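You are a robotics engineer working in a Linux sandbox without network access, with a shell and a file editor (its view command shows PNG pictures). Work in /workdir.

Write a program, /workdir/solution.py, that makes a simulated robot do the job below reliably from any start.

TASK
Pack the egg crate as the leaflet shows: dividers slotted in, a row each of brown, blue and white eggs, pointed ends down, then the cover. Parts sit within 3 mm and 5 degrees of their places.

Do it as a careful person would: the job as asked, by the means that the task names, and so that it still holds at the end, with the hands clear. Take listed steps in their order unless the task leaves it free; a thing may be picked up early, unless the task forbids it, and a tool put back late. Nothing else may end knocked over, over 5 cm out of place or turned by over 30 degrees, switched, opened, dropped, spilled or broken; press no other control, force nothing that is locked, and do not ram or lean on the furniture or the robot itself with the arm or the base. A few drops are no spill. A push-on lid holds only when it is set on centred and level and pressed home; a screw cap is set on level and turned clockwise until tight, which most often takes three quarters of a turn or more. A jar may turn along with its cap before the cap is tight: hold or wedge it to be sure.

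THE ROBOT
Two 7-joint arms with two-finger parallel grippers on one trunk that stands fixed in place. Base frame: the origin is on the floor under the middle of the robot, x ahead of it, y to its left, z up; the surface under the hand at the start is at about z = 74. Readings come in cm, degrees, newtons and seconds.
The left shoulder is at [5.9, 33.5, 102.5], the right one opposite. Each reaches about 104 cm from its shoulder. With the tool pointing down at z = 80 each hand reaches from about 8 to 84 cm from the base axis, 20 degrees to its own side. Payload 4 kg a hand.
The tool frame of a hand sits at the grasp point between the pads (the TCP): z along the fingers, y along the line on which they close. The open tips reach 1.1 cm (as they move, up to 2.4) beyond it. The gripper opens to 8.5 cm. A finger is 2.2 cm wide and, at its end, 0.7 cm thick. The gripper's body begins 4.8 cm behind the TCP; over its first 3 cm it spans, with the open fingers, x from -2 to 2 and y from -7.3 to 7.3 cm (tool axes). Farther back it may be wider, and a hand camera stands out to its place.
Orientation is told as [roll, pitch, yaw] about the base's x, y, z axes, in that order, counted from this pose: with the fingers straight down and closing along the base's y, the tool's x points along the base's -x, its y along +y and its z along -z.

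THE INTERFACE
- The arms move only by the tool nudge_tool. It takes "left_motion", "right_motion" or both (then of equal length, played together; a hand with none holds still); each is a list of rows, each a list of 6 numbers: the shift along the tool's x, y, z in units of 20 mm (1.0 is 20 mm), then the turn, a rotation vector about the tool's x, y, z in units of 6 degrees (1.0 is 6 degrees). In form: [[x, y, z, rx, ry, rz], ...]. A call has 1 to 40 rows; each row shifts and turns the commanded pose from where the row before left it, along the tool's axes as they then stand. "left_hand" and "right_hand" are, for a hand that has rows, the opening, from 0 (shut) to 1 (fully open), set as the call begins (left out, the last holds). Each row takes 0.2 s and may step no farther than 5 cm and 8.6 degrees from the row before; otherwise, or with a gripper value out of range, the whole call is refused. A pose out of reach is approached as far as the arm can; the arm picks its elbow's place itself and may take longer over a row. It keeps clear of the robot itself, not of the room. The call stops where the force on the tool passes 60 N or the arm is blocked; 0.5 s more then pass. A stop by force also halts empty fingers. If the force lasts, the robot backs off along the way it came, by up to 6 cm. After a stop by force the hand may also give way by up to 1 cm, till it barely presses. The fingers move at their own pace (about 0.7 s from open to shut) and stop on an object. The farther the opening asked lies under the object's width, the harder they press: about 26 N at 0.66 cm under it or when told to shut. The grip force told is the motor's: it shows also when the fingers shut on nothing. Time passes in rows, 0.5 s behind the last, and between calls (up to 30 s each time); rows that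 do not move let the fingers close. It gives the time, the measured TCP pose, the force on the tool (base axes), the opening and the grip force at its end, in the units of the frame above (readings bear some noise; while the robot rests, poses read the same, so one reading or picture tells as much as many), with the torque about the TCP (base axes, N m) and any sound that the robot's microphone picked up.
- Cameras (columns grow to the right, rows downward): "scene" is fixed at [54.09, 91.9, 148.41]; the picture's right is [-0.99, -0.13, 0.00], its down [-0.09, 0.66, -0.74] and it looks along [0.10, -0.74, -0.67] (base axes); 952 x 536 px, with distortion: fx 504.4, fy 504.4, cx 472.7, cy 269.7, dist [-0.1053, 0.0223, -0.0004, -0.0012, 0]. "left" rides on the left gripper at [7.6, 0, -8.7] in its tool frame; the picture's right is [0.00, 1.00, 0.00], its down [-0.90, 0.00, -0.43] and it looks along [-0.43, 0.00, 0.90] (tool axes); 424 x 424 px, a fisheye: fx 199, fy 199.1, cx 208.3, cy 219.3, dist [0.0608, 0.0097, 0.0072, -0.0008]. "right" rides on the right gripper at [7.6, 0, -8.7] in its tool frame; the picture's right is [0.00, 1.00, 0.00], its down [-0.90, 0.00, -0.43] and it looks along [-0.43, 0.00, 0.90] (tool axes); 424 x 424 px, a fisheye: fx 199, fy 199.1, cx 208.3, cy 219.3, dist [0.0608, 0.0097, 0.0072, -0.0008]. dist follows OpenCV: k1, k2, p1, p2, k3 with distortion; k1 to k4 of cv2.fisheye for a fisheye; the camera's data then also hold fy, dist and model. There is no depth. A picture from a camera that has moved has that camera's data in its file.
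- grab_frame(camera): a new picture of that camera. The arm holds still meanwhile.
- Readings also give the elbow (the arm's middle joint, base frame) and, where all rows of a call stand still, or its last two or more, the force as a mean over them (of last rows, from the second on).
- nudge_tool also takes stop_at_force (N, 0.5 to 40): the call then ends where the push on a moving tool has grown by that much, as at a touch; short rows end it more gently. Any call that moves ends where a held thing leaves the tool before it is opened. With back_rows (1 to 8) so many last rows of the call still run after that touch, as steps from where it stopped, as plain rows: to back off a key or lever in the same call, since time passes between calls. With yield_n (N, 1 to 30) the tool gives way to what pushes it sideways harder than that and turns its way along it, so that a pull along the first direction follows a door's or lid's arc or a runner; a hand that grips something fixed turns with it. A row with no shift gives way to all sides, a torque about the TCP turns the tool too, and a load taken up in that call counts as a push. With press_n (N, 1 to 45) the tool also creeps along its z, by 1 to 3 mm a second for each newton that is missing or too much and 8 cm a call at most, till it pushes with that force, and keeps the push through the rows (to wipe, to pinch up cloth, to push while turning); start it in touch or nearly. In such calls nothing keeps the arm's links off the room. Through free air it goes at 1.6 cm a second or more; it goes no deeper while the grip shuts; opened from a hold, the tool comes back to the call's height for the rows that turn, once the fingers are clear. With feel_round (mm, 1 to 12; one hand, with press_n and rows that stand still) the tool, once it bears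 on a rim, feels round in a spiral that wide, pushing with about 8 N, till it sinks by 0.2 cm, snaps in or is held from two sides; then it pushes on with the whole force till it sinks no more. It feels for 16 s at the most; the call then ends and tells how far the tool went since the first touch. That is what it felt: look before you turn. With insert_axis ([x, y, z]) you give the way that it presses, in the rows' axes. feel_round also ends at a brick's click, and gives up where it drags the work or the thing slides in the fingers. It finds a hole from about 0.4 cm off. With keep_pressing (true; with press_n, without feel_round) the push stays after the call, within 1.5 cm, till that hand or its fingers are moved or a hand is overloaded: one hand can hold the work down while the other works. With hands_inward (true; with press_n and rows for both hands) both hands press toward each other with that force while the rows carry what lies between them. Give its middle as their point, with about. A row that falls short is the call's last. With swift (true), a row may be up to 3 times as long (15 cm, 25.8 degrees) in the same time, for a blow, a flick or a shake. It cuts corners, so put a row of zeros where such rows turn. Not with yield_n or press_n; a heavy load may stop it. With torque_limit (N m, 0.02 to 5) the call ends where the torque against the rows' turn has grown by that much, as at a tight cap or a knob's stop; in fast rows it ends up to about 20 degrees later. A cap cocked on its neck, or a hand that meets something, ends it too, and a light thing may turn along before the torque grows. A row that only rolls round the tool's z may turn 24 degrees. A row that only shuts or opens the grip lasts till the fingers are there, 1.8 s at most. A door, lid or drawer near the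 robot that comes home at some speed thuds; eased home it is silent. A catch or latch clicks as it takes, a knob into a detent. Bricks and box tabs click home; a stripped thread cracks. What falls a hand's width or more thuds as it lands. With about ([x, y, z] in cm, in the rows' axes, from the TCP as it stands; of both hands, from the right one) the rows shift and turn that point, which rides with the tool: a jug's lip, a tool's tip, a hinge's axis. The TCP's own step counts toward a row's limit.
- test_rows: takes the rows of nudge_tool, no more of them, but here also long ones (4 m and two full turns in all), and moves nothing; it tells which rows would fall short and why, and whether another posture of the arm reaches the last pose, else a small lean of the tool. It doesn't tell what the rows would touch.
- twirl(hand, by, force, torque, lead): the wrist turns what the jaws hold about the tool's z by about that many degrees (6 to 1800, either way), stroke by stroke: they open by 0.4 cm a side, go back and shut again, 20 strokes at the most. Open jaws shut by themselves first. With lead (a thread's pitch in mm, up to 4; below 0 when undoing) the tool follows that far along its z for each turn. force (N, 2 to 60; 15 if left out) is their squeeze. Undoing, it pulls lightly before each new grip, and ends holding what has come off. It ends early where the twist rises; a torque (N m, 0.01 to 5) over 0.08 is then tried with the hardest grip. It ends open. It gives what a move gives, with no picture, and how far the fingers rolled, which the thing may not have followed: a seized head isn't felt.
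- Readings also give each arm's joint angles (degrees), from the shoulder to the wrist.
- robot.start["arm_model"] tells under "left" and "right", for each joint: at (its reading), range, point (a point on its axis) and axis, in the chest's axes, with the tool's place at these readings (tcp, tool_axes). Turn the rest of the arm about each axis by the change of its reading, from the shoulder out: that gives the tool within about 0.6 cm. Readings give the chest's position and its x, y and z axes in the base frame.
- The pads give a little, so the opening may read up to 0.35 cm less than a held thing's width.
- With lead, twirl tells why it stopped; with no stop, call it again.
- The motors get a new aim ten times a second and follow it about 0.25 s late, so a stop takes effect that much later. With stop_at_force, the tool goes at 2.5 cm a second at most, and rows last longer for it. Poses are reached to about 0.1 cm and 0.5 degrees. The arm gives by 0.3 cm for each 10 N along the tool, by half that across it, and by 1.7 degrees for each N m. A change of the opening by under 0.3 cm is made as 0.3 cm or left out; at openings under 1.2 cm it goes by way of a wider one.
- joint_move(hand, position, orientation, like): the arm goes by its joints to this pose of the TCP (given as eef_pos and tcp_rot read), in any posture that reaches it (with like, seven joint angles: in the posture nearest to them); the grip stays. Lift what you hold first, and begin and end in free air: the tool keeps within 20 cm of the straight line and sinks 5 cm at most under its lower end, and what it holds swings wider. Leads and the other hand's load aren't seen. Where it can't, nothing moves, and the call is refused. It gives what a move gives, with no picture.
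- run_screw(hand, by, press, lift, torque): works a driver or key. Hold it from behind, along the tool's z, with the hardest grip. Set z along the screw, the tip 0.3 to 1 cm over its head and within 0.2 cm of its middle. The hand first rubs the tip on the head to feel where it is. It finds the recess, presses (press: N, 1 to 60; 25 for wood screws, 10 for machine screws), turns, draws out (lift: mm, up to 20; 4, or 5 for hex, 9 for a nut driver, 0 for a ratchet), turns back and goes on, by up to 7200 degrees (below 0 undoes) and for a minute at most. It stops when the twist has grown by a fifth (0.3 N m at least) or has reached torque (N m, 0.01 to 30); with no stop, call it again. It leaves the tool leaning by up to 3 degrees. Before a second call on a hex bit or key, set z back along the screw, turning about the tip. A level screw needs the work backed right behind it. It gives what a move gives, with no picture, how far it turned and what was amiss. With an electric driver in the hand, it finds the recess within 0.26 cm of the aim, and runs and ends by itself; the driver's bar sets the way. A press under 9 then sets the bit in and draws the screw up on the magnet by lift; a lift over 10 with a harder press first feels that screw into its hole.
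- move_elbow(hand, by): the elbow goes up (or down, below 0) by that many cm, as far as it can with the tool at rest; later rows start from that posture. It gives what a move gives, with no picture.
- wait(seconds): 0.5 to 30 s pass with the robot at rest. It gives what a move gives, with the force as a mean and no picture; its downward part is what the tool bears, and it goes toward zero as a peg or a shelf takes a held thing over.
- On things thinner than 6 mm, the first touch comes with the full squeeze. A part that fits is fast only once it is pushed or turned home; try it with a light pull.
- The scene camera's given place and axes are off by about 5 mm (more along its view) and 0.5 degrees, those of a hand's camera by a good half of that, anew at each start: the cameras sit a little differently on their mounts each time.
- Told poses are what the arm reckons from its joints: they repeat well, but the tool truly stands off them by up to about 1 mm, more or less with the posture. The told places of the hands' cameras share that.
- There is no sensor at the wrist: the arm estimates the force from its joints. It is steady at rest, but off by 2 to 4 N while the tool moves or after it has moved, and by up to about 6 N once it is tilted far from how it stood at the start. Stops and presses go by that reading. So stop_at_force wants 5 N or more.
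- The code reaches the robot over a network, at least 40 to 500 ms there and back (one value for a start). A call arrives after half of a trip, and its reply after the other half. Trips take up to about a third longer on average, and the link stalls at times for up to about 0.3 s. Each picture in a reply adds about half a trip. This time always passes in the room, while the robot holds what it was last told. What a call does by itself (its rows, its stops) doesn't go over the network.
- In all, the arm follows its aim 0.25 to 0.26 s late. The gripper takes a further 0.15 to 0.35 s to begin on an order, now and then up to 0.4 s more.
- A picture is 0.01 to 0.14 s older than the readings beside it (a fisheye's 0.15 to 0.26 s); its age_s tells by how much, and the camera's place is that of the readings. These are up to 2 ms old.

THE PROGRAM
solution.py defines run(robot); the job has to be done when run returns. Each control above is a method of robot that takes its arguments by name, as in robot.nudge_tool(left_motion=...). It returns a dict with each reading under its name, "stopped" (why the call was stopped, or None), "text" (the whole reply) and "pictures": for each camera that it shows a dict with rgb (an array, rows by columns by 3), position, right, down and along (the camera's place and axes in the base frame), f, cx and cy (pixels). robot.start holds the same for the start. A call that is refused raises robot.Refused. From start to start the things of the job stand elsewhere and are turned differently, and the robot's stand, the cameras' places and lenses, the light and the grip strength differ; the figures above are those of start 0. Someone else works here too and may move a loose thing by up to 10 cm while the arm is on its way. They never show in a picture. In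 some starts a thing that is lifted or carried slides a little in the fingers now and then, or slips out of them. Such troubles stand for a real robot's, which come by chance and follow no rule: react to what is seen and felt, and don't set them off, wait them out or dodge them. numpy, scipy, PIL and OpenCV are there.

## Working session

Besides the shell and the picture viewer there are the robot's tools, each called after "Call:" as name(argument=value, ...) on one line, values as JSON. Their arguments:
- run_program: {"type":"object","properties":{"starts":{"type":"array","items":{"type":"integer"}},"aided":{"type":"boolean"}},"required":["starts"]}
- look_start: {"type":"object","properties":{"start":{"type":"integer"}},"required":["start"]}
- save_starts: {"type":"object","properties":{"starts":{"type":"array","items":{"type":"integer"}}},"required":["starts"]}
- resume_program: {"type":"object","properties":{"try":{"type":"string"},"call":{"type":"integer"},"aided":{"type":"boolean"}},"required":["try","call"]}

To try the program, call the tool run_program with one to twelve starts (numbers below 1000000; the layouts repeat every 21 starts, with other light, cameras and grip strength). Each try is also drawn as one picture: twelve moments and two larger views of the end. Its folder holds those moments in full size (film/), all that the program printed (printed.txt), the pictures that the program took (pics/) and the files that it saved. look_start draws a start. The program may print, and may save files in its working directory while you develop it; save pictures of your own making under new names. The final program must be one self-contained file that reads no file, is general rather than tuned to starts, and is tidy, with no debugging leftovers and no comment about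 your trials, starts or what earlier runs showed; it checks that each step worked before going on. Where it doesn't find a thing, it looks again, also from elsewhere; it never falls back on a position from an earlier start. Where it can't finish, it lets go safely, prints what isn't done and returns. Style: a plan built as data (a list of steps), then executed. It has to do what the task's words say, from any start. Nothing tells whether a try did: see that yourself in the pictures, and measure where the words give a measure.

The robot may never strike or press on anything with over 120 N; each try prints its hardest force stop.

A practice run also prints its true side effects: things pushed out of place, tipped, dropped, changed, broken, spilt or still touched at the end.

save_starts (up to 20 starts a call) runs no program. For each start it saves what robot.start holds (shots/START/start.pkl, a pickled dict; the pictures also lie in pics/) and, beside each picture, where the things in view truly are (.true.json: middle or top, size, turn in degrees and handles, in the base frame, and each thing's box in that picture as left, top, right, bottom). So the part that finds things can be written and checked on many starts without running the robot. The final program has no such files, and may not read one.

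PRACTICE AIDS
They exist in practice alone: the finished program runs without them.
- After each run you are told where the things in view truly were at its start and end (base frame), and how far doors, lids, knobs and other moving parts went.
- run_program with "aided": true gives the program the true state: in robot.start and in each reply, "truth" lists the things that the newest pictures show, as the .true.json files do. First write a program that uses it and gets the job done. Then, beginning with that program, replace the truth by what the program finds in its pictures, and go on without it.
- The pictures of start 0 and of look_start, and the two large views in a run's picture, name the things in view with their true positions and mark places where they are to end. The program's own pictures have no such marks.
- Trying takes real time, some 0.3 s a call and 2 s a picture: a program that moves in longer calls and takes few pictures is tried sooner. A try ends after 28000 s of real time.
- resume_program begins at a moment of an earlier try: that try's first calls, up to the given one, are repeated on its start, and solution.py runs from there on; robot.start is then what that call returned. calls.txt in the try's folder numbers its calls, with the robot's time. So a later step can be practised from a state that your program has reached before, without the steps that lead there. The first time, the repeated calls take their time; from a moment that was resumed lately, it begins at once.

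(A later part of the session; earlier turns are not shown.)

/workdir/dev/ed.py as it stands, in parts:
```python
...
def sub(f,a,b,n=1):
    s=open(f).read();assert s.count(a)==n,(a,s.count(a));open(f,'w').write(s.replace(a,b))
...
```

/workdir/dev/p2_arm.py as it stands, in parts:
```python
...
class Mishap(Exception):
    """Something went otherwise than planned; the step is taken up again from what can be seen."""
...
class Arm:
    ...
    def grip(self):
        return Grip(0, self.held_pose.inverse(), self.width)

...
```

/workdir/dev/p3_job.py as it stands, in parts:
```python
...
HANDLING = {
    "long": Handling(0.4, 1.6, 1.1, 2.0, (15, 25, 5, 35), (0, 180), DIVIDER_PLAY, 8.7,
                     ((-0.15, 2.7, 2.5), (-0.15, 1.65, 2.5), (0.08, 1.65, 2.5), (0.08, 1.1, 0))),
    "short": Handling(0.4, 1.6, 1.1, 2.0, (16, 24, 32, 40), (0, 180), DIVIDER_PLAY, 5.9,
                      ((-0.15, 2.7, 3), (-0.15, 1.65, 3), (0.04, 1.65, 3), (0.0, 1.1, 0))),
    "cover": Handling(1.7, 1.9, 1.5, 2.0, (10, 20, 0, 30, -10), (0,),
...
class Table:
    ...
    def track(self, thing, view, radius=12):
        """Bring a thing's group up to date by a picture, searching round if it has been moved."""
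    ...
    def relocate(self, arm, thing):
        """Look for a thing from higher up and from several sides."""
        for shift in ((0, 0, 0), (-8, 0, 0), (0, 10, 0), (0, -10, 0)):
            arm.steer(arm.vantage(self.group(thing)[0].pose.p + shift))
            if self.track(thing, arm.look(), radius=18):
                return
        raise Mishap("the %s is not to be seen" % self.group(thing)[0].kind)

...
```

```bash
cd /workdir; sed -n 430,850p dev/p3_job.py
```

```text
            return DETOUR + 3 * (part.kind == "long" and arm.side == "left"), False
        return DETOUR + self.stance(arm, part, place(*part.home), grip, azimuth)[0] / 3, False

    def choose_grip(self, part, target):
        """The best arm, turn of the part, grip and opening, and whether they serve at the target too."""
        how, best = HANDLING[part.kind], (np.inf,)
        grips = usual_grips(part.kind) + (odd_grips(part.kind) if part.astray else [])
        for grip, arm in itertools.product(sorted(grips, key=lambda g: g.cost), self.arms.values()):
            base, ways = grip.cost + 0.3 * (arm is not self.active), []
            if base >= best[0]:
                continue
            for angle, extra in itertools.product(how.turns, (how.wide, NARROW)[:1 + part.astray]):
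                pads = part.pose @ flat_pose([0, 0, 0], angle) @ grip.pose
                cost = self.strain(arm, part, pads, grip.width + extra) + 2.5 * (extra == NARROW)
                ways.append((base + cost, pads.yaw, angle, grip.width + extra))
            cost, azimuth, angle, opening = min(ways)
            if cost < best[0]:
                rest, direct = self.onward(arm, part, target, grip, azimuth)
                if cost + rest < best[0]:
                    best = (cost + rest, arm, angle, grip, opening, direct)
        if best[0] < np.inf: note("   option %.2f" % best[0], best[1].side, "turn", best[2], "grip %.1f" % best[3].cost, best[3].pose, best[4:], part.pose @ flat_pose([0, 0, 0], best[2]) @ best[3].pose)  # DEBUG
        return best[1:]

    def divider_rests(self, part):
        """Where a divider can stand, as (cost, holder, seat): in its rack, or on the barest bit of table."""
        def merit(spot):
            x, y, _ = spot.p
            return clearances(spot(part.shape.core), self.others(part)).min() + (x - abs(y)) / 100

        spots = [flat_pose([x, y, TABLE_Z + DIVIDER_HEIGHT / 2], -90)
                 for x, y in itertools.product((50, 53, 56, 59), range(-30, 31, 5))]
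        return [(0, *part.home), (6, None, max(spots, key=merit))]

    def egg_rests(self, egg, grip):
        """The free holes of the tray, with the egg as nearly upright as the grip allows, or less so."""
        tray, rests = self.holders["tray"], []
        upright = np.degrees(np.arctan2(grip.pose.R[2, 0], -grip.pose.R[2, 2]))
        for tilt, (x, y) in itertools.product({np.clip(upright, 0, 60), *range(0, 61, 15)}, grid(TRAY_PITCH)):
            axes = leaning(0, tilt) @ grip.pose.R.T
            seat = Pose([x, y, EGG_SEAT_Z] - (axes @ EGG_PIVOT) * (1, 1, 0), axes)
            seat.p[2] -= 0.4 * np.sin(np.radians(seat.tilt))
            if all(distance(tray.pose @ seat, t.pose) > 4.6 for t in self.others(egg) if t is not tray):
                rests.append((seat.tilt / 6 + (tray.pose @ seat).p[0] / 6, tray, seat))
        return rests

    def best_rest(self, arm, part, grip, rests):
        """The cost, holder and seat of the best of some places at which to set a part aside."""
        best = (np.inf, None, None)
        for base, holder, seat in sorted(rests, key=lambda rest: rest[0]):
            if base < best[0]:
                cost = base + self.stance(arm, part, place(holder, seat), grip, arm.aim.yaw)[0]
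                best = min(best, (cost, holder, seat), key=lambda option: option[0])
        return best

    def choose_rest(self, arm):
        """Where to set the held part aside, so that the next grip can do better."""
        part = arm.held
        rests = (self.egg_rests(part, arm.grip) if part.kind in EGG_COLOURS else
                 self.divider_rests(part) if part.kind in DIVIDERS else [(0, *part.home)])
        cost, holder, seat = self.best_rest(arm, part, arm.grip, rests)
        note("   rest %.1f" % cost, seat)  # DEBUG
        if cost == np.inf:
            raise Mishap("there is no place to set it aside")
        return holder, seat

    # Handling

    def lose(self, part):
        part.on, part.astray, part.lost = None, True, True

    def check_hold(self, arm):
        """Notice by the jaws that the part has left the hand."""
        note("   hold", arm.opening, arm.squeeze, arm.force)  # DEBUG
        if not (max(arm.width - 0.45, 0.12) < arm.opening < arm.width + 0.4 and arm.squeeze > 1.5):
            self.lose(arm.held)
            arm.held, self.in_doubt = None, True
            raise Mishap("it is not in the hand")

    def pick(self, arm, part, grip, opening):
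        """Look at a part from above, take it and lift it; at the table's back, by way of its front."""
        expected, hover = part.pose, (part.pose @ grip.pose).shifted(LIFT * UP)
        way_round = [hover.shifted([BACK_X - 5 - hover.p[0], 0, 0])] if hover.p[0] > BACK_X - 5 else []
        arm.rise_to(hover.p[2])
        arm.steer(*way_round, hover, opening=opening)
        view = arm.look()
        if not part.astray and not self.track(part, view):
            self.relocate(arm, part)
            if distance(expected, part.pose) < 0.5:
                self.lose(part)
            raise Mishap("it was not where it had been")
        if distance(expected, part.pose) > 1.2:
            raise Mishap("it has been moved")
        if not self.measure(part, view):
            self.lose(part)
            raise Mishap("it is not as expected")
        if part.kind == "cover" and not part.astray:
            part.home = (None, part.pose)
        goal = part.pose @ grip.pose
        sink = 0.55 * by_edges(part.kind, grip.width)
        arm.steer(goal.shifted(2.6 * UP), exact=True)
        if arm.move(goal.shifted(-sink * UP), step=0.5, stop_at_force=8) and arm.pose.p[2] > goal.p[2] + 0.3:
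            arm.failures.append(goal)
            arm.move(goal.shifted(LIFT * UP))
            self.lose(part)
            raise Mishap("the fingers met something")
        arm.grasp(part, grip, HANDLING[part.kind].squeeze)
        try:
            self.check_hold(arm)
        except Mishap:
            arm.set_opening(opening)
            raise
        if not arm.move(goal.shifted(1.5 * UP), step=0.6):
            arm.move(goal.shifted(LIFT * UP), *way_round, step=2.0)
        self.check_hold(arm)

    def line_up(self, arm, holder, seat, careful):
        """Carry the held part over a seat and look; gives the part's pose in that seat."""
        part = arm.held
        how = HANDLING[part.kind]

        def look_from(pose, at_part):
            arm.move(pose @ arm.held_pose.inverse(), step=3.0)
            self.check_hold(arm)
            view = arm.look()
            if at_part and not self.measure_held(arm, view) and careful:
                raise Mishap("it has shifted in the fingers")
            return view

        for _ in range(5):
            cost, target = self.stance(arm, part, place(holder, seat), arm.grip, arm.aim.yaw)
            if cost == np.inf:
                raise Mishap("its seat is out of reach")
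            hover = target.shifted(LIFT * UP)
            if careful and how.backdrop:
                eye, end = arm.grip.pose(CAMERA_ON_TOOL), part.shape.high.max(0)
                seen_at = end[0] + (end[0] - eye[0]) * (LIFT + DIVIDER_HEIGHT) / (eye[2] - end[2])
                look_from(hover @ Pose([how.backdrop - seen_at, 0, 0]), True)
            view = look_from(hover, not how.backdrop)
            if distance(hover, part.pose) > 4:
                arm.withdraw()
                continue
            if holder:
                within = holder.pose.inverse() @ target
                if not self.track(holder, view):
                    self.relocate(arm, holder)
                    continue
                target = holder.pose @ within
            if distance(target.shifted(LIFT * UP), part.pose) < 1.0:
                return target
        arm.failures.append(arm.aim)
        raise Mishap("it could not be lined up with its seat")

    def let_go(self, arm, holder, pose):
        part = arm.held
        arm.set_opening(arm.width + HANDLING[part.kind].loose)
        part.on, part.pose, part.astray, arm.held = holder, pose, False, None
        arm.move(arm.aim.shifted(LIFT * UP), step=1.5)

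    def put(self, arm, seat):
        """Lower the held part into a seat of the crate."""
        how = HANDLING[arm.held.kind]
        for _ in range(3):
            target = self.line_up(arm, self.crate, seat, careful=True)
            grip = arm.grip.pose
            goal = target @ grip
            way = [target.stepped([ahead, 0, up, 0, pitch, 0]) @ grip for ahead, up, pitch in how.way_in]
            if not arm.move(goal.shifted(LIFT * UP), way[0], step=0.5, stop_at_force=10):
                arm.steer(way[0], exact=True)
                note("   entry", way[0].p - arm.pose.p, turn_of(way[0].R @ arm.pose.R.T))  # DEBUG
                arm.move(*way[1:], goal.shifted(-0.1 * UP), step=0.3, stop_at_force=8)
            note("   down", arm.pose.p - goal.p, arm.force)  # DEBUG
            self.check_hold(arm)
            if arm.pose.p[2] - goal.p[2] < 0.3:
                return self.let_go(arm, self.crate, target)
            arm.move(goal.shifted(LIFT * UP), step=1.5)
        self.in_doubt = True
        raise Mishap("it does not go into its seat")

    def second_grip(self, giver, taker, pose):
        """The best grip by the faces on a divider that the other hand holds out by its edges."""
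        part, options = giver.held, []
        how, rests = HANDLING[part.kind], self.divider_rests(part)
        in_the_way = hand_shape(giver.width + how.wide)
        for grip, angle in itertools.product(odd_grips(part.kind), how.turns):
            grip = grip._replace(pose=flat_pose([0, 0, 0], angle) @ grip.pose)
            gap = in_the_way.distance((giver.held_pose @ grip.pose)(hand_points(how.width + how.wide))).min()
            if gap > 1 and not by_edges(part.kind, grip.width):
                cost = (grip.cost + 3 * max(3 - gap, 0) + self.strain(taker, part, pose @ grip.pose, how.width)
                        + self.best_rest(taker, part, grip, rests)[0])
                options.append((cost, grip))
        cost, grip = min(options, key=lambda option: option[0], default=(np.inf, None))
        note("   hand over %.1f" % cost, giver.grip.pose, grip and grip.pose, pose)  # DEBUG
        if cost == np.inf:
            raise Mishap("the other hand cannot take it")
        return grip

    def hand_over(self, giver):
        """Hold out a divider upright by its edges, so that the other hand can take it by its faces."""
        part, how = giver.held, HANDLING[giver.held.kind]
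        taker = next(arm for arm in self.arms.values() if arm is not giver)
        inward = 1 if giver.side == "right" else -1
        half_way = Pose([63, 3 * inward, 95], leaning(35 * inward, 30))
        offer = Pose(half_way.p, leaning(35 * inward, 90) @ turn(-90 * np.sign(giver.held_pose.R[1, 2]) * UP))
        grip = self.second_grip(giver, taker, offer @ giver.held_pose)
        giver.rise_to(half_way.p[2])
        giver.steer(half_way, offer, exact=True, step=3.0)
        self.check_hold(giver)
        goal = part.pose @ grip.pose
        try:
            taker.rise_to(goal.p[2] + LIFT)
            taker.steer(goal.shifted(LIFT * UP), goal.shifted(2.6 * UP), exact=True, opening=how.width + 2.4)
            if taker.move(goal, step=0.5, stop_at_force=8) or not taker.is_at(goal, 0.3, 2):
                taker.failures.append(goal)
                raise Mishap("the other hand does not get to it")
            taker.set_opening(0)
            note("   taker", taker.opening, taker.force, giver.force)  # DEBUG
            if not 0.2 < taker.opening < 0.6:
                raise Mishap("the other hand missed it")
        except Mishap:
            taker.set_opening(how.width + 2.4)
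            taker.rise_to(goal.p[2] + LIFT)
            taker.withdraw()
            raise
        taker.grasp(part, grip, how.squeeze)
        giver.held = None
        giver.set_opening(giver.width + how.wide)
        giver.move(giver.aim.stepped([0, 0, -5, 0, 0, 0]), step=1.5)
        taker.rise_to(goal.p[2] + 10)
        giver.move(giver.aim.shifted([4, -9 * inward, 0]))
        return self.take_turn(taker)

    def set_aside(self, arm):
        """Put the held part down, however it sits in the fingers, to be taken anew."""
        self.check_hold(arm)
        part = arm.held
        if by_edges(part.kind, arm.width):
            arm = self.hand_over(arm)
        holder, seat = self.choose_rest(arm)
        arm.rise_to(TABLE_Z + 2 * LIFT)
        target = self.line_up(arm, holder, seat, careful=False)
        goal = target @ arm.grip.pose
        if not arm.move(goal.shifted(LIFT * UP), goal.shifted(2.8 * UP), step=0.5, stop_at_force=10):
            arm.steer(goal.shifted(2.8 * UP), exact=True)
            arm.move(goal.shifted(-0.2 * UP), step=0.3, stop_at_force=8)
        note("   back down", arm.pose.p - goal.p, arm.force)  # DEBUG
        self.check_hold(arm)
        back_home = (holder, seat) == part.home and arm.pose.p[2] - goal.p[2] < 0.25
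        self.let_go(arm, holder, target)
        if not back_home:
            self.lose(part)

    def lay_down(self, arm):
        """Lower the held part where it was taken, till it bears on something, and let it go."""
        part, spot = arm.held, arm.taken_at
        arm.rise_to(spot.p[2] + LIFT)
        arm.move(spot.shifted(LIFT * UP))
        arm.move(Pose([*spot.p[:2], TABLE_Z], spot.R), step=0.5, stop_at_force=6)
        self.let_go(arm, None, part.pose)
        self.lose(part)

    def draw_nearer(self, thing):
        """Hook the shut fingers behind the near wall of the crate or the cover and draw it in."""
        tip, slack = HOOKS[thing.kind]
        arm = self.nearer_arm(thing.pose.p)
        self.relocate(arm, thing)
        away, axes = thing.pose.R[:, 1], leaning(thing.pose.yaw + 90, 20)
        hook = Pose(thing.pose(tip) - tip_reach(0) * axes[:, 2], axes)
        arm.steer(hook.shifted(LIFT * UP), opening=0)
        if not arm.move(hook, step=0.5, stop_at_force=8):
            arm.move(hook.shifted(-away * (PULL + slack)), step=0.4, stop_at_force=25)
            arm.move(arm.aim.shifted(0.5 * away), step=0.4)
        arm.move(arm.aim.shifted(LIFT * UP), step=1.5)
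        self.relocate(arm, thing)

    def choose_drag(self, part):
        """The shift that gives a part most room, and the arm and pose with which to press on it."""
        def gaps(way):
            return clearances(part.pose(part.shape.core) + way + UP, self.others(part), 2.0)

        def merit(way):
            return gaps(way).mean() - way[0] * (part.pose.p[0] - 62) / 1000

        ways = [turn((part.pose.yaw + angle) * UP) @ [DRAG, 0, 0] for angle in range(0, 360, 30)]
        if part.kind in DIVIDERS:
            ways += [4 * way for way in ways if all(gaps(n * way).min() > 0.3 for n in range(1, 5))]
        points = part.pose(part.shape.points)
        near = np.linalg.norm((points - part.pose.p)[:, :2], axis=1) < 1.5
        top = np.array([*part.pose.p[:2], points[near, 2].max()])
        for way in sorted(ways, key=merit, reverse=True):
            options = []
            for arm, azimuth, tilt in itertools.product(self.arms.values(), range(-120, 121, 15), (5, 20, 35)):
                axes = leaning(azimuth, tilt)
                touch = Pose(top + 1.1 * axes[2, 0] * UP - tip_reach(0) * axes[:, 2], axes)
                cost = sum(self.strain(arm, part, pads, 0) for pads in (touch, touch.shifted(way)))
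                options.append((cost + tilt / 5, arm, touch))
            cost, arm, touch = min(options, key=lambda option: option[0])
            note("   drag %.1f" % cost, way, arm.side, touch, part.pose)  # DEBUG
            if cost < np.inf:
                return way, arm, touch
        raise Mishap("no finger gets at it")

    def drag_clear(self, part):
        """Press the shut fingers on a part that no grip gets at, and drag it to where it has more room."""
        self.lose(part)
        way, arm, touch = self.choose_drag(part)
        self.take_turn(arm).rise_to(touch.p[2] + LIFT)
        arm.steer(touch.shifted(LIFT * UP), touch.shifted(2 * UP), opening=0)
        arm.move(touch.shifted(-0.3 * UP), step=0.4, stop_at_force=6)
        arm.move(arm.aim.shifted(way), step=0.2, press_n=7)
        note("   dragged", arm.pose, arm.force)  # DEBUG
        part.pose = part.pose.shifted(way)
        arm.move(arm.aim.shifted(LIFT * UP), step=1.5)

    # Carrying out the plan

    def inspect(self):
        """Look over the top layer in the crate; what does not sit well has to be done again."""
        note("INSPECT")  # DEBUG
        steps = [step for step in PLAN if step.name in self.seated]
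        steps = [step for step in steps if LAYERS[step.kind] == LAYERS[steps[-1].kind]]
        covered = "cover" in self.seated
        views = self.look_round(self.crate.pose.p, 17 if covered else 12)
        if not self.track(self.crate, views[0]):
            self.relocate(self.active, self.crate)
            raise Mishap("the crate has been moved")
        fit([self.crate] if covered else self.group(self.crate), views, self.things, reaches=(3, 2))
        for step in steps:
            part = self.seated[step.name]
            if not self.sits_well(part, step.seat, views):
                self.reseated[step.name] += 1
                if part.lost or self.reseated[step.name] <= 3:
                    print("%s: it does not sit well" % step.name)
                    part.on, part.astray = None, True
                    del self.seated[step.name]
        self.in_doubt = False

    def clear_up(self):
        """Deal with one thing that a mishap has left open, and tell whether there was one."""
        busy = [arm for arm in self.arms.values() if arm.held]
        lost = [thing for thing in self.things if thing.lost]
        if busy:
            self.set_aside(busy[0])
        elif lost:
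            self.find(lost[0])
        elif self.in_doubt and not any(thing.astray for thing in self.things):
            self.inspect()
        else:
            return False
        return True

    def bring_within_reach(self, part):
        if part.astray and part.kind not in HOOKS:
            return self.drag_clear(part)
        for thing in (part, self.crate):
            if thing.kind in HOOKS and thing.pose.tilt < 2 and thing.pose.p[0] > NEAR_ENOUGH_X:
                return self.draw_nearer(thing)
        self.relocate(self.active, self.crate)
        self.lose(part)
        raise Mishap("it is out of reach")

    def perform(self, step):
        """Take a part for a step and seat it; in a grip that is unfit for that, it is only taken."""
        if step.kind in DIVIDERS and self.crate.pose.p[0] > TOO_FAR_X:
            return self.draw_nearer(self.crate)
        part = self.choose_part(step)
        choice = self.choose_grip(part, self.crate.pose @ step.seat)
        if not choice:
            return self.bring_within_reach(part)
        arm, angle, grip, opening, direct = choice
        was_astray, part.pose = part.astray, part.pose @ flat_pose([0, 0, 0], angle)
        self.pick(self.take_turn(arm), part, grip, opening)
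        if direct:
            self.put(arm, step.seat)
            self.seated[step.name] = part
            view = arm.look()
            well = self.track(self.crate, view) and self.sits_well(part, step.seat, [view])
            part.lost = False
            self.in_doubt |= was_astray or not well or len(self.seated) >= len(PLAN) - 1

    def carry_out(self):
        """Work through the plan until all of it is done or one step has failed too often."""
        rounds = Counter()
        while self.in_doubt or len(self.seated) < len(PLAN):
            step = next((step for step in PLAN if step.name not in self.seated), PLAN[-1])
            rounds[step.name] += 1
            if rounds[step.name] > ROUNDS_PER_STEP:
                raise Impasse("gave up on the " + step.name)
            note("STEP", step.name)  # DEBUG
            try:
                if not self.clear_up():
                    self.perform(step)
            except Mishap as mishap:
                print("%s: %s" % (step.name, mishap))
                self.active.rise_to(TABLE_Z + LIFT)

    def leave(self):
        """Put down whatever is still held and take the hands clear."""
        for arm in self.arms.values():
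            for action in (self.set_aside, self.lay_down):
                with contextlib.suppress(Mishap):
                    if arm.held:
                        action(arm)
        for arm in self.arms.values():
            with contextlib.suppress(Mishap):
                arm.withdraw()


def run(robot):
    job = Job(robot)
    try:
        job.survey()
        job.carry_out()
    except (Mishap, Impasse, robot.Refused) as trouble:
        print("Stopped:", trouble)
    finally:
        job.leave()
        left = [step.name for step in PLAN if step.name not in job.seated]
        print("Not done: " + ", ".join(left) if left else "The crate is packed.")
```

```bash
cd /workdir; grep -n -E "PRINT|\.\. call|!! |rest " runs/027_start11/notes.txt | tail -50 | cut -c1-330
```

```text
61:   !! dropped on purpose at <67.39 25.79 85.06 y-35.5 t164.9>
63:PRINT far long divider: it is not in the hand
76:   !! call 59 t=128.1 stopped: stopped in row 8 (left hand): the force on the tool changed by as much as was asked; the commanded pose now lies on the row's line, as far along as the tool got
84:   .. call 75 left hand out of reach, approached as far as the arm can: row 6 (row 6: joint 4 at its end (1 is at the shoulder); short by 2.3 cm and 6.0 degrees)
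85:   !! joint move from [-29.8, 63.3, -60.5, 145.0, -6.5, -86.7, 114.2]
86:   !! joint move to [-69.4, 16.0, -47.6, 113.0, 2.5, 33.3, 23.5]
87:   rest 0.3 <0.00 -1.70 1.70 y0.0 t0.0>
131:   !! dropped on purpose at <57.68 30.39 84.70 y29.6 t165.2>
133:PRINT near long divider: it is not in the hand
153:   !! joint move from [5.7, 8.5, 34.4, 117.8, 151.5, -35.6, -132.1]
154:   !! joint move to [-64.5, 12.9, -47.1, 116.1, 1.9, 31.2, 18.6]
155:   rest 1.0 <0.00 1.70 1.70 y0.0 t0.0>
209:PRINT near long divider: it could not be lined up with its seat
212:   rest 1.0 <0.00 1.70 1.70 y0.0 t0.0>
266:PRINT near long divider: it could not be lined up with its seat
269:   rest 1.0 <0.00 1.70 1.70 y0.0 t0.0>
315:PRINT near long divider: it could not be lined up with its seat
318:   rest 1.0 <0.00 1.70 1.70 y0.0 t0.0>
364:PRINT near long divider: it could not be lined up with its seat
367:   rest 1.0 <0.00 1.70 1.70 y0.0 t0.0>
421:PRINT near long divider: it could not be lined up with its seat
424:   rest 1.0 <0.00 1.70 1.70 y0.0 t0.0>
474:PRINT near long divider: it could not be lined up with its seat
477:   rest 1.0 <0.00 1.70 1.70 y0.0 t0.0>
523:PRINT near long divider: it could not be lined up with its seat
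526:   rest 1.0 <0.00 1.70 1.70 y0.0 t0.0>
576:PRINT near long divider: it could not be lined up with its seat
579:   rest 1.0 <0.00 1.70 1.70 y0.0 t0.0>
637:PRINT near long divider: it could not be lined up with its seat
640:   rest 1.0 <0.00 1.70 1.70 y0.0 t0.0>
702:PRINT near long divider: it could not be lined up with its seat
705:   rest 1.0 <0.00 1.70 1.70 y0.0 t0.0>
755:PRINT near long divider: it could not be lined up with its seat
758:   rest 1.0 <0.00 1.70 1.70 y0.0 t0.0>
808:PRINT near long divider: it could not be lined up with its seat
811:   rest 1.0 <0.00 1.70 1.70 y0.0 t0.0>
865:PRINT near long divider: it could not be lined up with its seat
868:   rest 1.0 <0.00 1.70 1.70 y0.0 t0.0>
918:PRINT near long divider: it could not be lined up with its seat
921:   rest 1.0 <0.00 1.70 1.70 y0.0 t0.0>
975:PRINT near long divider: it could not be lined up with its seat
978:   rest 1.0 <0.00 1.70 1.70 y0.0 t0.0>
1028:PRINT near long divider: it could not be lined up with its seat
1031:   rest 1.0 <0.00 1.70 1.70 y0.0 t0.0>
1081:PRINT near long divider: it could not be lined up with its seat
1082:PRINT Stopped: gave up on the near long divider
1084:   rest 1.0 <0.00 1.70 1.70 y0.0 t0.0>
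1138:   !! call 523 t=1270.9 stopped: stopped in row 9 (left hand): the force on the tool changed by as much as was asked; the commanded pose now lies on the row's line, as far along as the tool got
1139:PRINT Not done: near long divider, middle short divider, right short divider, left short divider
```

```bash
cd /workdir/dev; cat ed.py; cat build.py; python3 - <<'E'
from ed import *
sub(p3, '''        part = arm.held
        how = HANDLING[part.kind]

        def look_from(pose, at_part):''', '''        part, holder_seen = arm.held, False
        how = HANDLING[part.kind]

        def look_from(pose, at_part):''')
sub(p3, '''                if not self.track(holder, view):
                    self.relocate(arm, holder)
                    continue
                target = holder.pose @ within
''', '''                if not self.track(holder, view) and (careful or not holder_seen):
                    self.relocate(arm, holder)
                    holder_seen = True
                    continue
                target = holder.pose @ within
''')
sub(p3, '''        arm.failures.append(arm.aim)
        raise Mishap("it could not''', '''        arm.failures.append(target @ arm.grip.pose)
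        raise Mishap("it could not''')
E
```

```text
p1,p2,p3='/workdir/dev/p1_vision.py','/workdir/dev/p2_arm.py','/workdir/dev/p3_job.py'
def sub(f,a,b,n=1):
    s=open(f).read();assert s.count(a)==n,(a,s.count(a));open(f,'w').write(s.replace(a,b))
def span(f,a,b,new):
    s=open(f).read();assert s.count(a)==1,(a,s.count(a));i=s.index(a);j=s.index(b,i+1);open(f,'w').write(s[:i]+new+s[j:])
import sys,re
s=''.join(open('/workdir/dev/'+f).read() for f in('p1_vision.py','p2_arm.py','p3_job.py'))
if 'final' in sys.argv:
    s=''.join(l for l in s.splitlines(True) if '# DEBUG' not in l)
else: s+=open('/workdir/dev/debug.py').read()
open('/workdir/solution.py','w').write(s)
compile(s,'solution.py','exec');print(len(s.splitlines()),'lines')
```

```bash
cd /workdir; sed -n 1,430p dev/p1_vision.py
```

```text
"""Pack the egg crate: long dividers, short dividers, three rows of eggs, cover.

Lengths are in cm and angles in degrees. Every part is described by a small
solid model, which is fitted to the pictures of the hand cameras.
"""
import contextlib
import functools
import itertools
from collections import Counter, namedtuple

import cv2
import numpy as np
from scipy.spatial.transform import Rotation

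UP = np.array([0.0, 0.0, 1.0])
TABLE_Z = 74.0
FRONT_X, BACK_X = 42.0, 88.0  # The free part of the table; the leaflet stands behind it.


# ----------------------------------------------------------------- geometry

def turn(vector):
    """Rotation matrix of a rotation vector given in degrees."""
    return Rotation.from_rotvec(np.radians(vector)).as_matrix()


def turn_of(matrix):
    return np.degrees(Rotation.from_matrix(matrix).as_rotvec())


def unit(v):
    return v / (np.linalg.norm(v, axis=-1, keepdims=True) + 1e-12)


def wrap(angle, period=360.0):
    return (angle + period / 2) % period - period / 2


def heading(v):
    return np.degrees(np.arctan2(v[1], v[0]))


def angle_between(a, b):
    return np.degrees(np.arccos(np.clip(unit(a) @ unit(b), -1, 1)))


class Pose:
    """A place and an orientation; called with points, it carries them into its parent frame."""

    def __init__(self, p=(0, 0, 0), R=None):
        self.p = np.array(p, float)
        self.R = np.eye(3) if R is None else R

    def __call__(self, points):
        return np.asarray(points, float) @ self.R.T + self.p

    def __matmul__(self, other):
        R = self.R @ other.R
        return Pose(self(other.p), 1.5 * R - 0.5 * R @ R.T @ R)

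    def inverse(self):
        return Pose(-self.R.T @ self.p, self.R.T)

    def shifted(self, by):
        return Pose(self.p + by, self.R)

    def stepped(self, step):
        """Shifted and turned along and about its own axes."""
        return self @ Pose(step[:3], turn(step[3:6]))

    @property
    def yaw(self):
        return heading(self.R[:, 0])

    @property
    def tilt(self):
        return angle_between(self.R[:, 2], UP)


def flat_pose(p, yaw):
    return Pose(p, turn([0, 0, yaw]))


def distance(a, b):
    return np.linalg.norm(a.p - b.p)


# ------------------------------------------------------------------- models

TABLE, PALE, PALE_SIDE, DARK, DARK_SIDE, RACK, RACK_SIDE, TRAY, TRAY_SIDE, \
    BOARD, BOARD_SIDE, HAND, HAND_SIDE, HOLE, BROWN, BLUE, WHITE, ANY_EGG = range(18)
EGG_COLOURS = {"brown": BROWN, "blue": BLUE, "white": WHITE}

# Usual colour of each surface once the table has been balanced to PALETTE[TABLE].
PALETTE = np.array([
    (102, 128, 106), (209, 185, 143), (107, 89, 61), (131, 95, 71), (67, 48, 35), (178, 149, 107),
    (84, 62, 35), (74, 58, 45), (50, 40, 30), (129, 104, 74), (75, 60, 38), (50, 50, 52),
    (40, 40, 42), (115, 92, 60), (160, 110, 73), (136, 169, 174), (209, 186, 176)], np.float32)


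def tone(colour):
    """Hue and brightness of a colour, each in units of its usual spread on one surface."""
    r, g, b = np.moveaxis(np.log(np.maximum(colour, 0) + 6), -1, 0)
    return np.stack([(r - g) / 0.07, (b - g) / 0.08, g / 0.27], -1)


def colour_step(a, b):
    """The direction in colour that best tells b from a, whatever their shading."""
    spread = 0.06 * (np.outer(a, a) + np.outer(b, b)) + 200 * np.eye(3)
    return unit(np.linalg.solve(spread, b - a))


STEPS = np.array([[colour_step(a, b) for b in PALETTE] for a in PALETTE])

PITCH = 5.6
FLOOR_Z = 1.6
RIM_Z = 3.4
HOLE_RADIUS = 1.48
DIVIDER_HEIGHT = 1.8
EGG_RADIUS, EGG_BLUNT, EGG_POINTED = 2.15, 2.5, 3.2
EGG_SEAT_Z = 3.8
EGG_PIVOT = (0, 0, -1.23)
TRAY_PITCH = 6.4
RACK_PITCH = 3.4
RACK_SEAT_Z = 1.7
LEDGE_Z = 2.4


def grid(pitch):
    return [((i - 1.5) * pitch, (j - 1) * pitch) for j in range(3) for i in range(4)]


def mirrored(boxes, axes):
    """Boxes (surface, x range, y range, z range) together with their mirror images."""
    for axis in axes:
        boxes = boxes + [b[:axis + 1] + ((-b[axis + 1][1], -b[axis + 1][0]),) + b[axis + 2:]
                         for b in boxes if b[axis + 1][0] != -b[axis + 1][1]]
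    return boxes


def between_gaps(half_length, gaps, width):
    ends = [-half_length] + [g + s * width / 2 for g in gaps for s in (-1, 1)] + [half_length]
    return list(zip(ends[::2], ends[1::2]))


class Boxes:
    """A solid made of boxes, possibly with round holes in an upper face."""

    def __init__(self, boxes, holes=(), spacing=0.45):
        self.surface = np.array([b[0] for b in boxes])
        self.low, self.high = np.array([b[1:] for b in boxes], float).transpose(2, 0, 1)
        self.holes = np.array(holes, float).reshape(-1, 3)
        self.bound = np.linalg.norm(np.maximum(-self.low, self.high), axis=1).max()
        points, tangents = [], []
        for low, high in zip(self.low, self.high):
            for axis, sides in itertools.product(range(3), itertools.product((0, 1), repeat=2)):
                count = max(1, int(round((high[axis] - low[axis]) / spacing)))
                share = np.insert(np.tile(sides, (count, 1)).astype(float), axis,
                                  (np.arange(count) + 0.5) / count, axis=1)
                points.append(low + share * (high - low))
                tangents.append(np.tile(np.eye(3)[axis], (count, 1)))
        points, tangents = np.vstack(points), np.vstack(tangents)
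        around = np.array(list(itertools.product((-0.004, 0.004), repeat=3)))
        probes = (points[:, None] + around)[:, :, None]
        filled = ((probes > self.low) & (probes < self.high)).all(3).any(2).sum(1)
        self.points, self.tangents = points[filled == 2], tangents[filled == 2]
        spines = [np.where(high - low == max(high - low), (low, high), (low + high) / 2)
                  for low, high in zip(self.low, self.high)]
        self.core = np.vstack([np.linspace(a, b, int(np.linalg.norm(b - a) / 1.3) + 3)[1:-1]
                               for a, b in spines])
        self.surfaces = np.union1d(self.surface, self.surface + 1)

    def cast(self, origin, rays):
        """Distance and surface of the first hit of each ray."""
        inverse = 1 / np.where(abs(rays) < 1e-9, 1e-9, rays)[:, None]
        origin = np.reshape(origin, (-1, 1, 3))
        a, b = (self.low - origin) * inverse, (self.high - origin) * inverse
        enter = np.minimum(a, b)
        near = enter.max(2)
        near[(near > np.maximum(a, b).min(2)) | (near < 0)] = np.inf
        index, box = np.arange(len(rays)), near.argmin(1)
        return near[index, box], self.surface[box] + (enter[index, box].argmax(1) != 2)

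    def distance(self, points):
        beyond = np.maximum(self.low - points[:, None], points[:, None] - self.high)
        gaps = (np.linalg.norm(np.maximum(beyond, 0), axis=2) + np.minimum(beyond.max(2), 0)).min(1)
        for hole in self.holes:
            within = HOLE_RADIUS - np.linalg.norm((points - hole)[:, :2], axis=1)
            gaps = np.where(points[:, 2] > hole[2], gaps, np.maximum(gaps, within))
        return gaps

    def outline(self, eye):
        """Edge points, their tangents and the surface inside each (-1: to be found by casting)."""
        a = np.linspace(0, 2 * np.pi, 20, endpoint=False)
        spokes = np.stack([np.cos(a), np.sin(a), 0 * a], 1)
        rims = (self.holes[:, None] + HOLE_RADIUS * spokes).reshape(-1, 3)
        along = np.tile(np.cross(UP, spokes), (len(self.holes), 1))
        return (np.vstack([self.points, rims]), np.vstack([self.tangents, along]),
                np.r_[np.full(len(self.points), -1), np.full(len(rims), HOLE)])


class Ovoid:
    """An egg with its widest ring at the origin and its blunt end up."""

    def __init__(self, surface):
        self.surface, self.bound = surface, EGG_POINTED
        latitude, longitude = np.meshgrid(np.radians(np.arange(-87.5, 90, 5)),
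                                          np.radians(np.arange(0, 360, 6)))
        ball = np.stack([np.cos(latitude) * np.cos(longitude), np.cos(latitude) * np.sin(longitude),
                         np.sin(latitude)], -1).reshape(-1, 3)
        radii = np.where(ball[:, 2:] > 0, self.radii(1), self.radii(-1))
        self.points, self.normals = ball * radii, unit(ball / radii)
        self.core, self.surfaces = 1.6 * np.vstack([np.eye(3), -np.eye(3), np.zeros(3)]), [surface]

    @staticmethod
    def radii(side):
        return np.array([EGG_RADIUS, EGG_RADIUS, EGG_BLUNT if side > 0 else EGG_POINTED])

    def cast(self, origin, rays):
        best = np.full(len(rays), np.inf)
        for side in (1, -1):
            o, d = origin / self.radii(side), rays / self.radii(side)
            a, b, c = (d * d).sum(-1), (o * d).sum(-1), (o * o).sum(-1) - 1
            near = (-b - np.sqrt(np.maximum(b * b - a * c, 0))) / a
            hit = (b * b > a * c) & (near > 0) & (side * (o[..., 2] + near * d[:, 2]) >= 0)
            best = np.where(hit, np.minimum(best, near), best)
        return best, np.full(len(rays), self.surface)

    def distance(self, points):
        radii = np.where(points[:, 2:] > 0, self.radii(1), self.radii(-1))
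        return (np.linalg.norm(points / radii, axis=1) - 1) * EGG_RADIUS

    def outline(self, eye):
        sight = unit(-eye)
        u = unit(np.cross(sight, [0.8, 0.6, 0.1]))
        a = np.linspace(0, 2 * np.pi, 64, endpoint=False)[:, None]
        spokes = np.cos(a) * u + np.sin(a) * np.cross(sight, u)
        rays = self.points - eye
        index = ((rays / (rays @ sight)[:, None]) @ spokes.T).argmax(0)
        tangents = unit(np.cross(self.normals[index], rays[index]))
        return self.points[index], tangents, np.full(len(index), self.surface)


def crate_shape(inner=(11.2, 8.4), slot=0.6, deep=0.52, wall=0.9, outer=(12.85, 10.05),
                ledge=LEDGE_Z, rim=RIM_Z):
    x, y = inner
    height = (FLOOR_Z, rim)
    boxes = [(PALE, (-outer[0], outer[0]), (-outer[1], outer[1]), (0, FLOOR_Z)),
             (PALE, (x + deep, x + wall), (-y - wall, y + wall), height),
             (PALE, (-x - deep, x + deep), (y + deep, y + wall), height),
             (PALE, (x + wall, outer[0]), (-outer[1], outer[1]), (FLOOR_Z, ledge)),
             (PALE, (-x - wall, x + wall), (y + wall, outer[1]), (FLOOR_Z, ledge))]
    boxes += [(PALE, (x, x + deep), span, height)
              for span in between_gaps(y + deep, (-PITCH / 2, PITCH / 2), slot)[1:]]
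    boxes += [(PALE, span, (y, y + deep), height)
              for span in between_gaps(x, (-PITCH, 0, PITCH), slot)[2:]]
    return Boxes(mirrored(boxes, (0, 1)), [xy + (FLOOR_Z,) for xy in grid(PITCH)])


def divider_shape(half_length, notches, side, notch=0.6, half=0.2):
    """A divider about its middle; side is +1 with the notches above and -1 with them below."""
    edge = side * DIVIDER_HEIGHT / 2
    boxes = [(DARK, (-half_length, half_length), (-half, half), tuple(sorted((0, -edge))))]
    boxes += [(DARK, span, (-half, half), tuple(sorted((0, edge))))
              for span in between_gaps(half_length, notches, notch)]
    return Boxes(boxes, spacing=0.3)


def rack_seats(count):
    return [(i - (count - 1) / 2) * RACK_PITCH for i in range(count)]


def rack_shape(count, post=(6.25, 7.5), margin=1.55, base=0.7, top=1.6, slot=0.66):
    half = rack_seats(count)[-1] + margin
    boxes = [(BOARD, (-post[1], post[1]), (-half, half), (0, base))]
    boxes += [(RACK, post, span, (base, top)) for span in between_gaps(half, rack_seats(count), slot)]
    return Boxes(mirrored(boxes, (0,)))


def tray_shape(half=(12.8, 9.6), top=1.6):
    return Boxes([(TRAY, (-half[0], half[0]), (-half[1], half[1]), (0, top))],
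                 [xy + (top,) for xy in grid(TRAY_PITCH)], spacing=0.8)


def cover_shape(outer=(12.85, 10.05), wall=0.6, skirt=4.6, top=5.05, slat=(1.7, 3.9), edge=7.85,
                batten=(3.45, 5.0), batten_y=3.9, batten_z=5.85, bar=(5.55, 0.85), bar_z=(6.3, 7.5)):
    x, y = outer
    boxes = [(PALE, (x - wall, x), (-y, y), (0, skirt)),
             (PALE, (wall - x, x - wall), (y - wall, y), (0, skirt)),
             (PALE, (-x, x), slat, (skirt, top)),
             (PALE, (-x, x), (edge, y), (skirt, top)),
             (DARK, batten, (-batten_y, batten_y), (top, batten_z)),
             (DARK, batten, (-0.6, 0.6), (batten_z, bar_z[0])),
             (DARK, (-bar[0], bar[0]), (-bar[1], bar[1]), bar_z)]
    return Boxes(mirrored(boxes, (0, 1)))


def tip_reach(opening):
    """How far the fingertips reach beyond the TCP."""
    return np.sqrt(5.715 ** 2 - (opening / 2 - 0.7) ** 2) - 3.37


def pad_shape(opening):
    tip, y = tip_reach(opening) - 0.09, opening / 2
    return Boxes(mirrored([(HAND, (-1.0, 1.0), (y, y + 0.7), (tip - 3.4, tip))], (1,)), spacing=0.15)


def hand_shape(opening, spacing=50.0):
    """Fingers, palm and camera."""
    tip, y = tip_reach(opening), opening / 2
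    return Boxes(mirrored([(HAND, (-1.1, 1.1), (y, y + 0.7), (tip - 3.7, tip)),
                           (HAND, (-1.0, 1.0), (y + 0.3, y + 1.25), (tip - 4, tip - 0.9)),
                           (HAND, (-1.5, 1.6), (y - 0.1, y + 3.5), (-8, tip - 3.1)),
                           (HAND, (-2.0, 2.1), (max(0.1, y - 1.4), 7.3), (-8, tip - 5.0)),
                           (HAND, (-2.0, 2.3), (-7.3, 7.3), (-12, -4.6)),
                           (HAND, (-6.0, -2.0), (-2.5, 2.5), (-13, -8)),
                           (HAND, (5.5, 10.0), (-2.5, 2.5), (-14, -9.9))], (1,)), spacing=spacing)


@functools.lru_cache
def hand_points(opening):
    return hand_shape(opening, spacing=0.23).points


DIVIDERS = ("long", "short")
NOTCHES = {"long": ((-PITCH, 0, PITCH), 1), "short": ((-PITCH / 2, PITCH / 2), -1)}
RACKS = {"long rack": ("long", 2), "short rack": ("short", 3)}
SHAPES = {
    "crate": crate_shape(),
    "long": divider_shape(11.65, *NOTCHES["long"]),
    "short": divider_shape(8.85, *NOTCHES["short"]),
    **{rack: rack_shape(count) for rack, (_, count) in RACKS.items()},
    "tray": tray_shape(),
    "cover": cover_shape(),
    **{colour: Ovoid(surface) for colour, surface in EGG_COLOURS.items()},
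}


class Thing:
    """A part or a holder.

    on is the holder or the arm that carries it, and home its first holder and its seat there.
    A part is astray while it is in no proper place, and lost while its pose is not known.
    """

    def __init__(self, kind, pose, on=None, shape=None):
        self.kind, self.pose, self.on, self.shape = kind, pose, on, shape or SHAPES[kind]
        self.home = (on, on.pose.inverse() @ pose if on else pose)
        self.astray = self.lost = False


def cast(things, origin, rays):
    """Distance and surface of the first hit of each ray; a miss counts as the table."""
    depth, surface = np.full(len(rays), np.inf), np.full(len(rays), TABLE)
    for thing in things:
        local = rays @ thing.pose.R
        start = np.broadcast_to(thing.pose.inverse()(origin), local.shape)
        near = np.flatnonzero((np.cross(start, local) ** 2).sum(1) < thing.shape.bound ** 2)
        if len(near):
            d, s = thing.shape.cast(start[near], local[near])
            closer = d < depth[near]
            depth[near[closer]], surface[near[closer]] = d[closer], s[closer]
    return depth, surface


# ----------------------------------------------------------------- pictures

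CAMERA_ON_TOOL = (7.65, 0, -8.65)


class Camera:
    """What has been learnt about a hand camera: errors of its mount and lens, and the table's look."""

    def __init__(self):
        self.hue, self.gain = None, np.ones(3)
        self.forget_errors()

    def forget_errors(self):
        self.error, self.table_z, self.slack = np.zeros(9), TABLE_Z, 1.6


class View:
    """One picture of a hand camera, balanced on the colour of the table."""

    def __init__(self, picture, camera, tool, opening):
        self.picture, self.camera, self.tool = picture, camera, tool
        self.size = np.array(picture["rgb"].shape[1::-1])
        axes = np.array([picture["right"], picture["down"], picture["along"]]).T
        self.told = Pose(tool(CAMERA_ON_TOOL), Rotation.from_matrix(axes).as_matrix())
        self.set_error(camera.error)
        raw = cv2.GaussianBlur(picture["rgb"].astype(np.float32), (0, 0), 0.6)
        self.pads = Thing("pads", tool, shape=pad_shape(opening))
        self.hand = Thing("hand", tool, shape=hand_shape(opening))
        self.balance(raw)
        self.image = raw * camera.gain.astype(np.float32)
        clipped = np.clip((raw - 232) / 15, 0, 1)
        for c in (1, 0):
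            lacking = np.maximum(1.08 * self.image[..., c + 1] - self.image[..., c], 0)
            self.image[..., c] += lacking * clipped[..., c]

    def balance(self, raw):
        """Set the camera's gain by the table, whose hue is the commonest in the first overview."""
        pixels, camera = self.lattice(4), self.camera
        rays = self.rays(pixels)
        x, y, _ = (self.eye.p + rays * (TABLE_Z - self.eye.p[2]) / np.minimum(rays[:, 2:], -1e-3)).T
        ahead = (abs(x - 66) < 24) & (abs(y - 10) < 55) & (cast([self.hand], self.eye.p, rays)[0] == np.inf)
        column, row = pixels[ahead].astype(int).T
        colours = cv2.blur(raw, (5, 5))[row, column]
        hues = tone(colours)[:, :2]
        if camera.hue is None:
            some = hues[::len(hues) // 400 + 1]
            camera.hue = max(some, key=lambda hue: (abs(some - hue) < 0.5).all(1).sum())
        table = colours[(abs(hues - camera.hue) < 1.0).all(1)]
        if len(table) > 100:
            camera.gain = PALETTE[TABLE] / np.median(table, axis=0)

    def lattice(self, spacing):
        pixels = np.stack(np.meshgrid(*(np.arange(0.0, n, spacing) for n in self.size)), -1)
        return pixels[self.inside(pixels)]

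    def set_error(self, error):
        picture = self.picture
        self.eye = self.told.stepped(error)
        self.focal = np.array([picture["f"], picture["fy"]]) * (1 + error[6] / 100)
        self.centre = np.array([picture["cx"], picture["cy"]]) + error[7:9]

    def stretch(self, angle):
        k, a = self.picture["dist"], angle * angle
        return 1 + a * (k[0] + a * (k[1] + a * (k[2] + a * k[3])))
```

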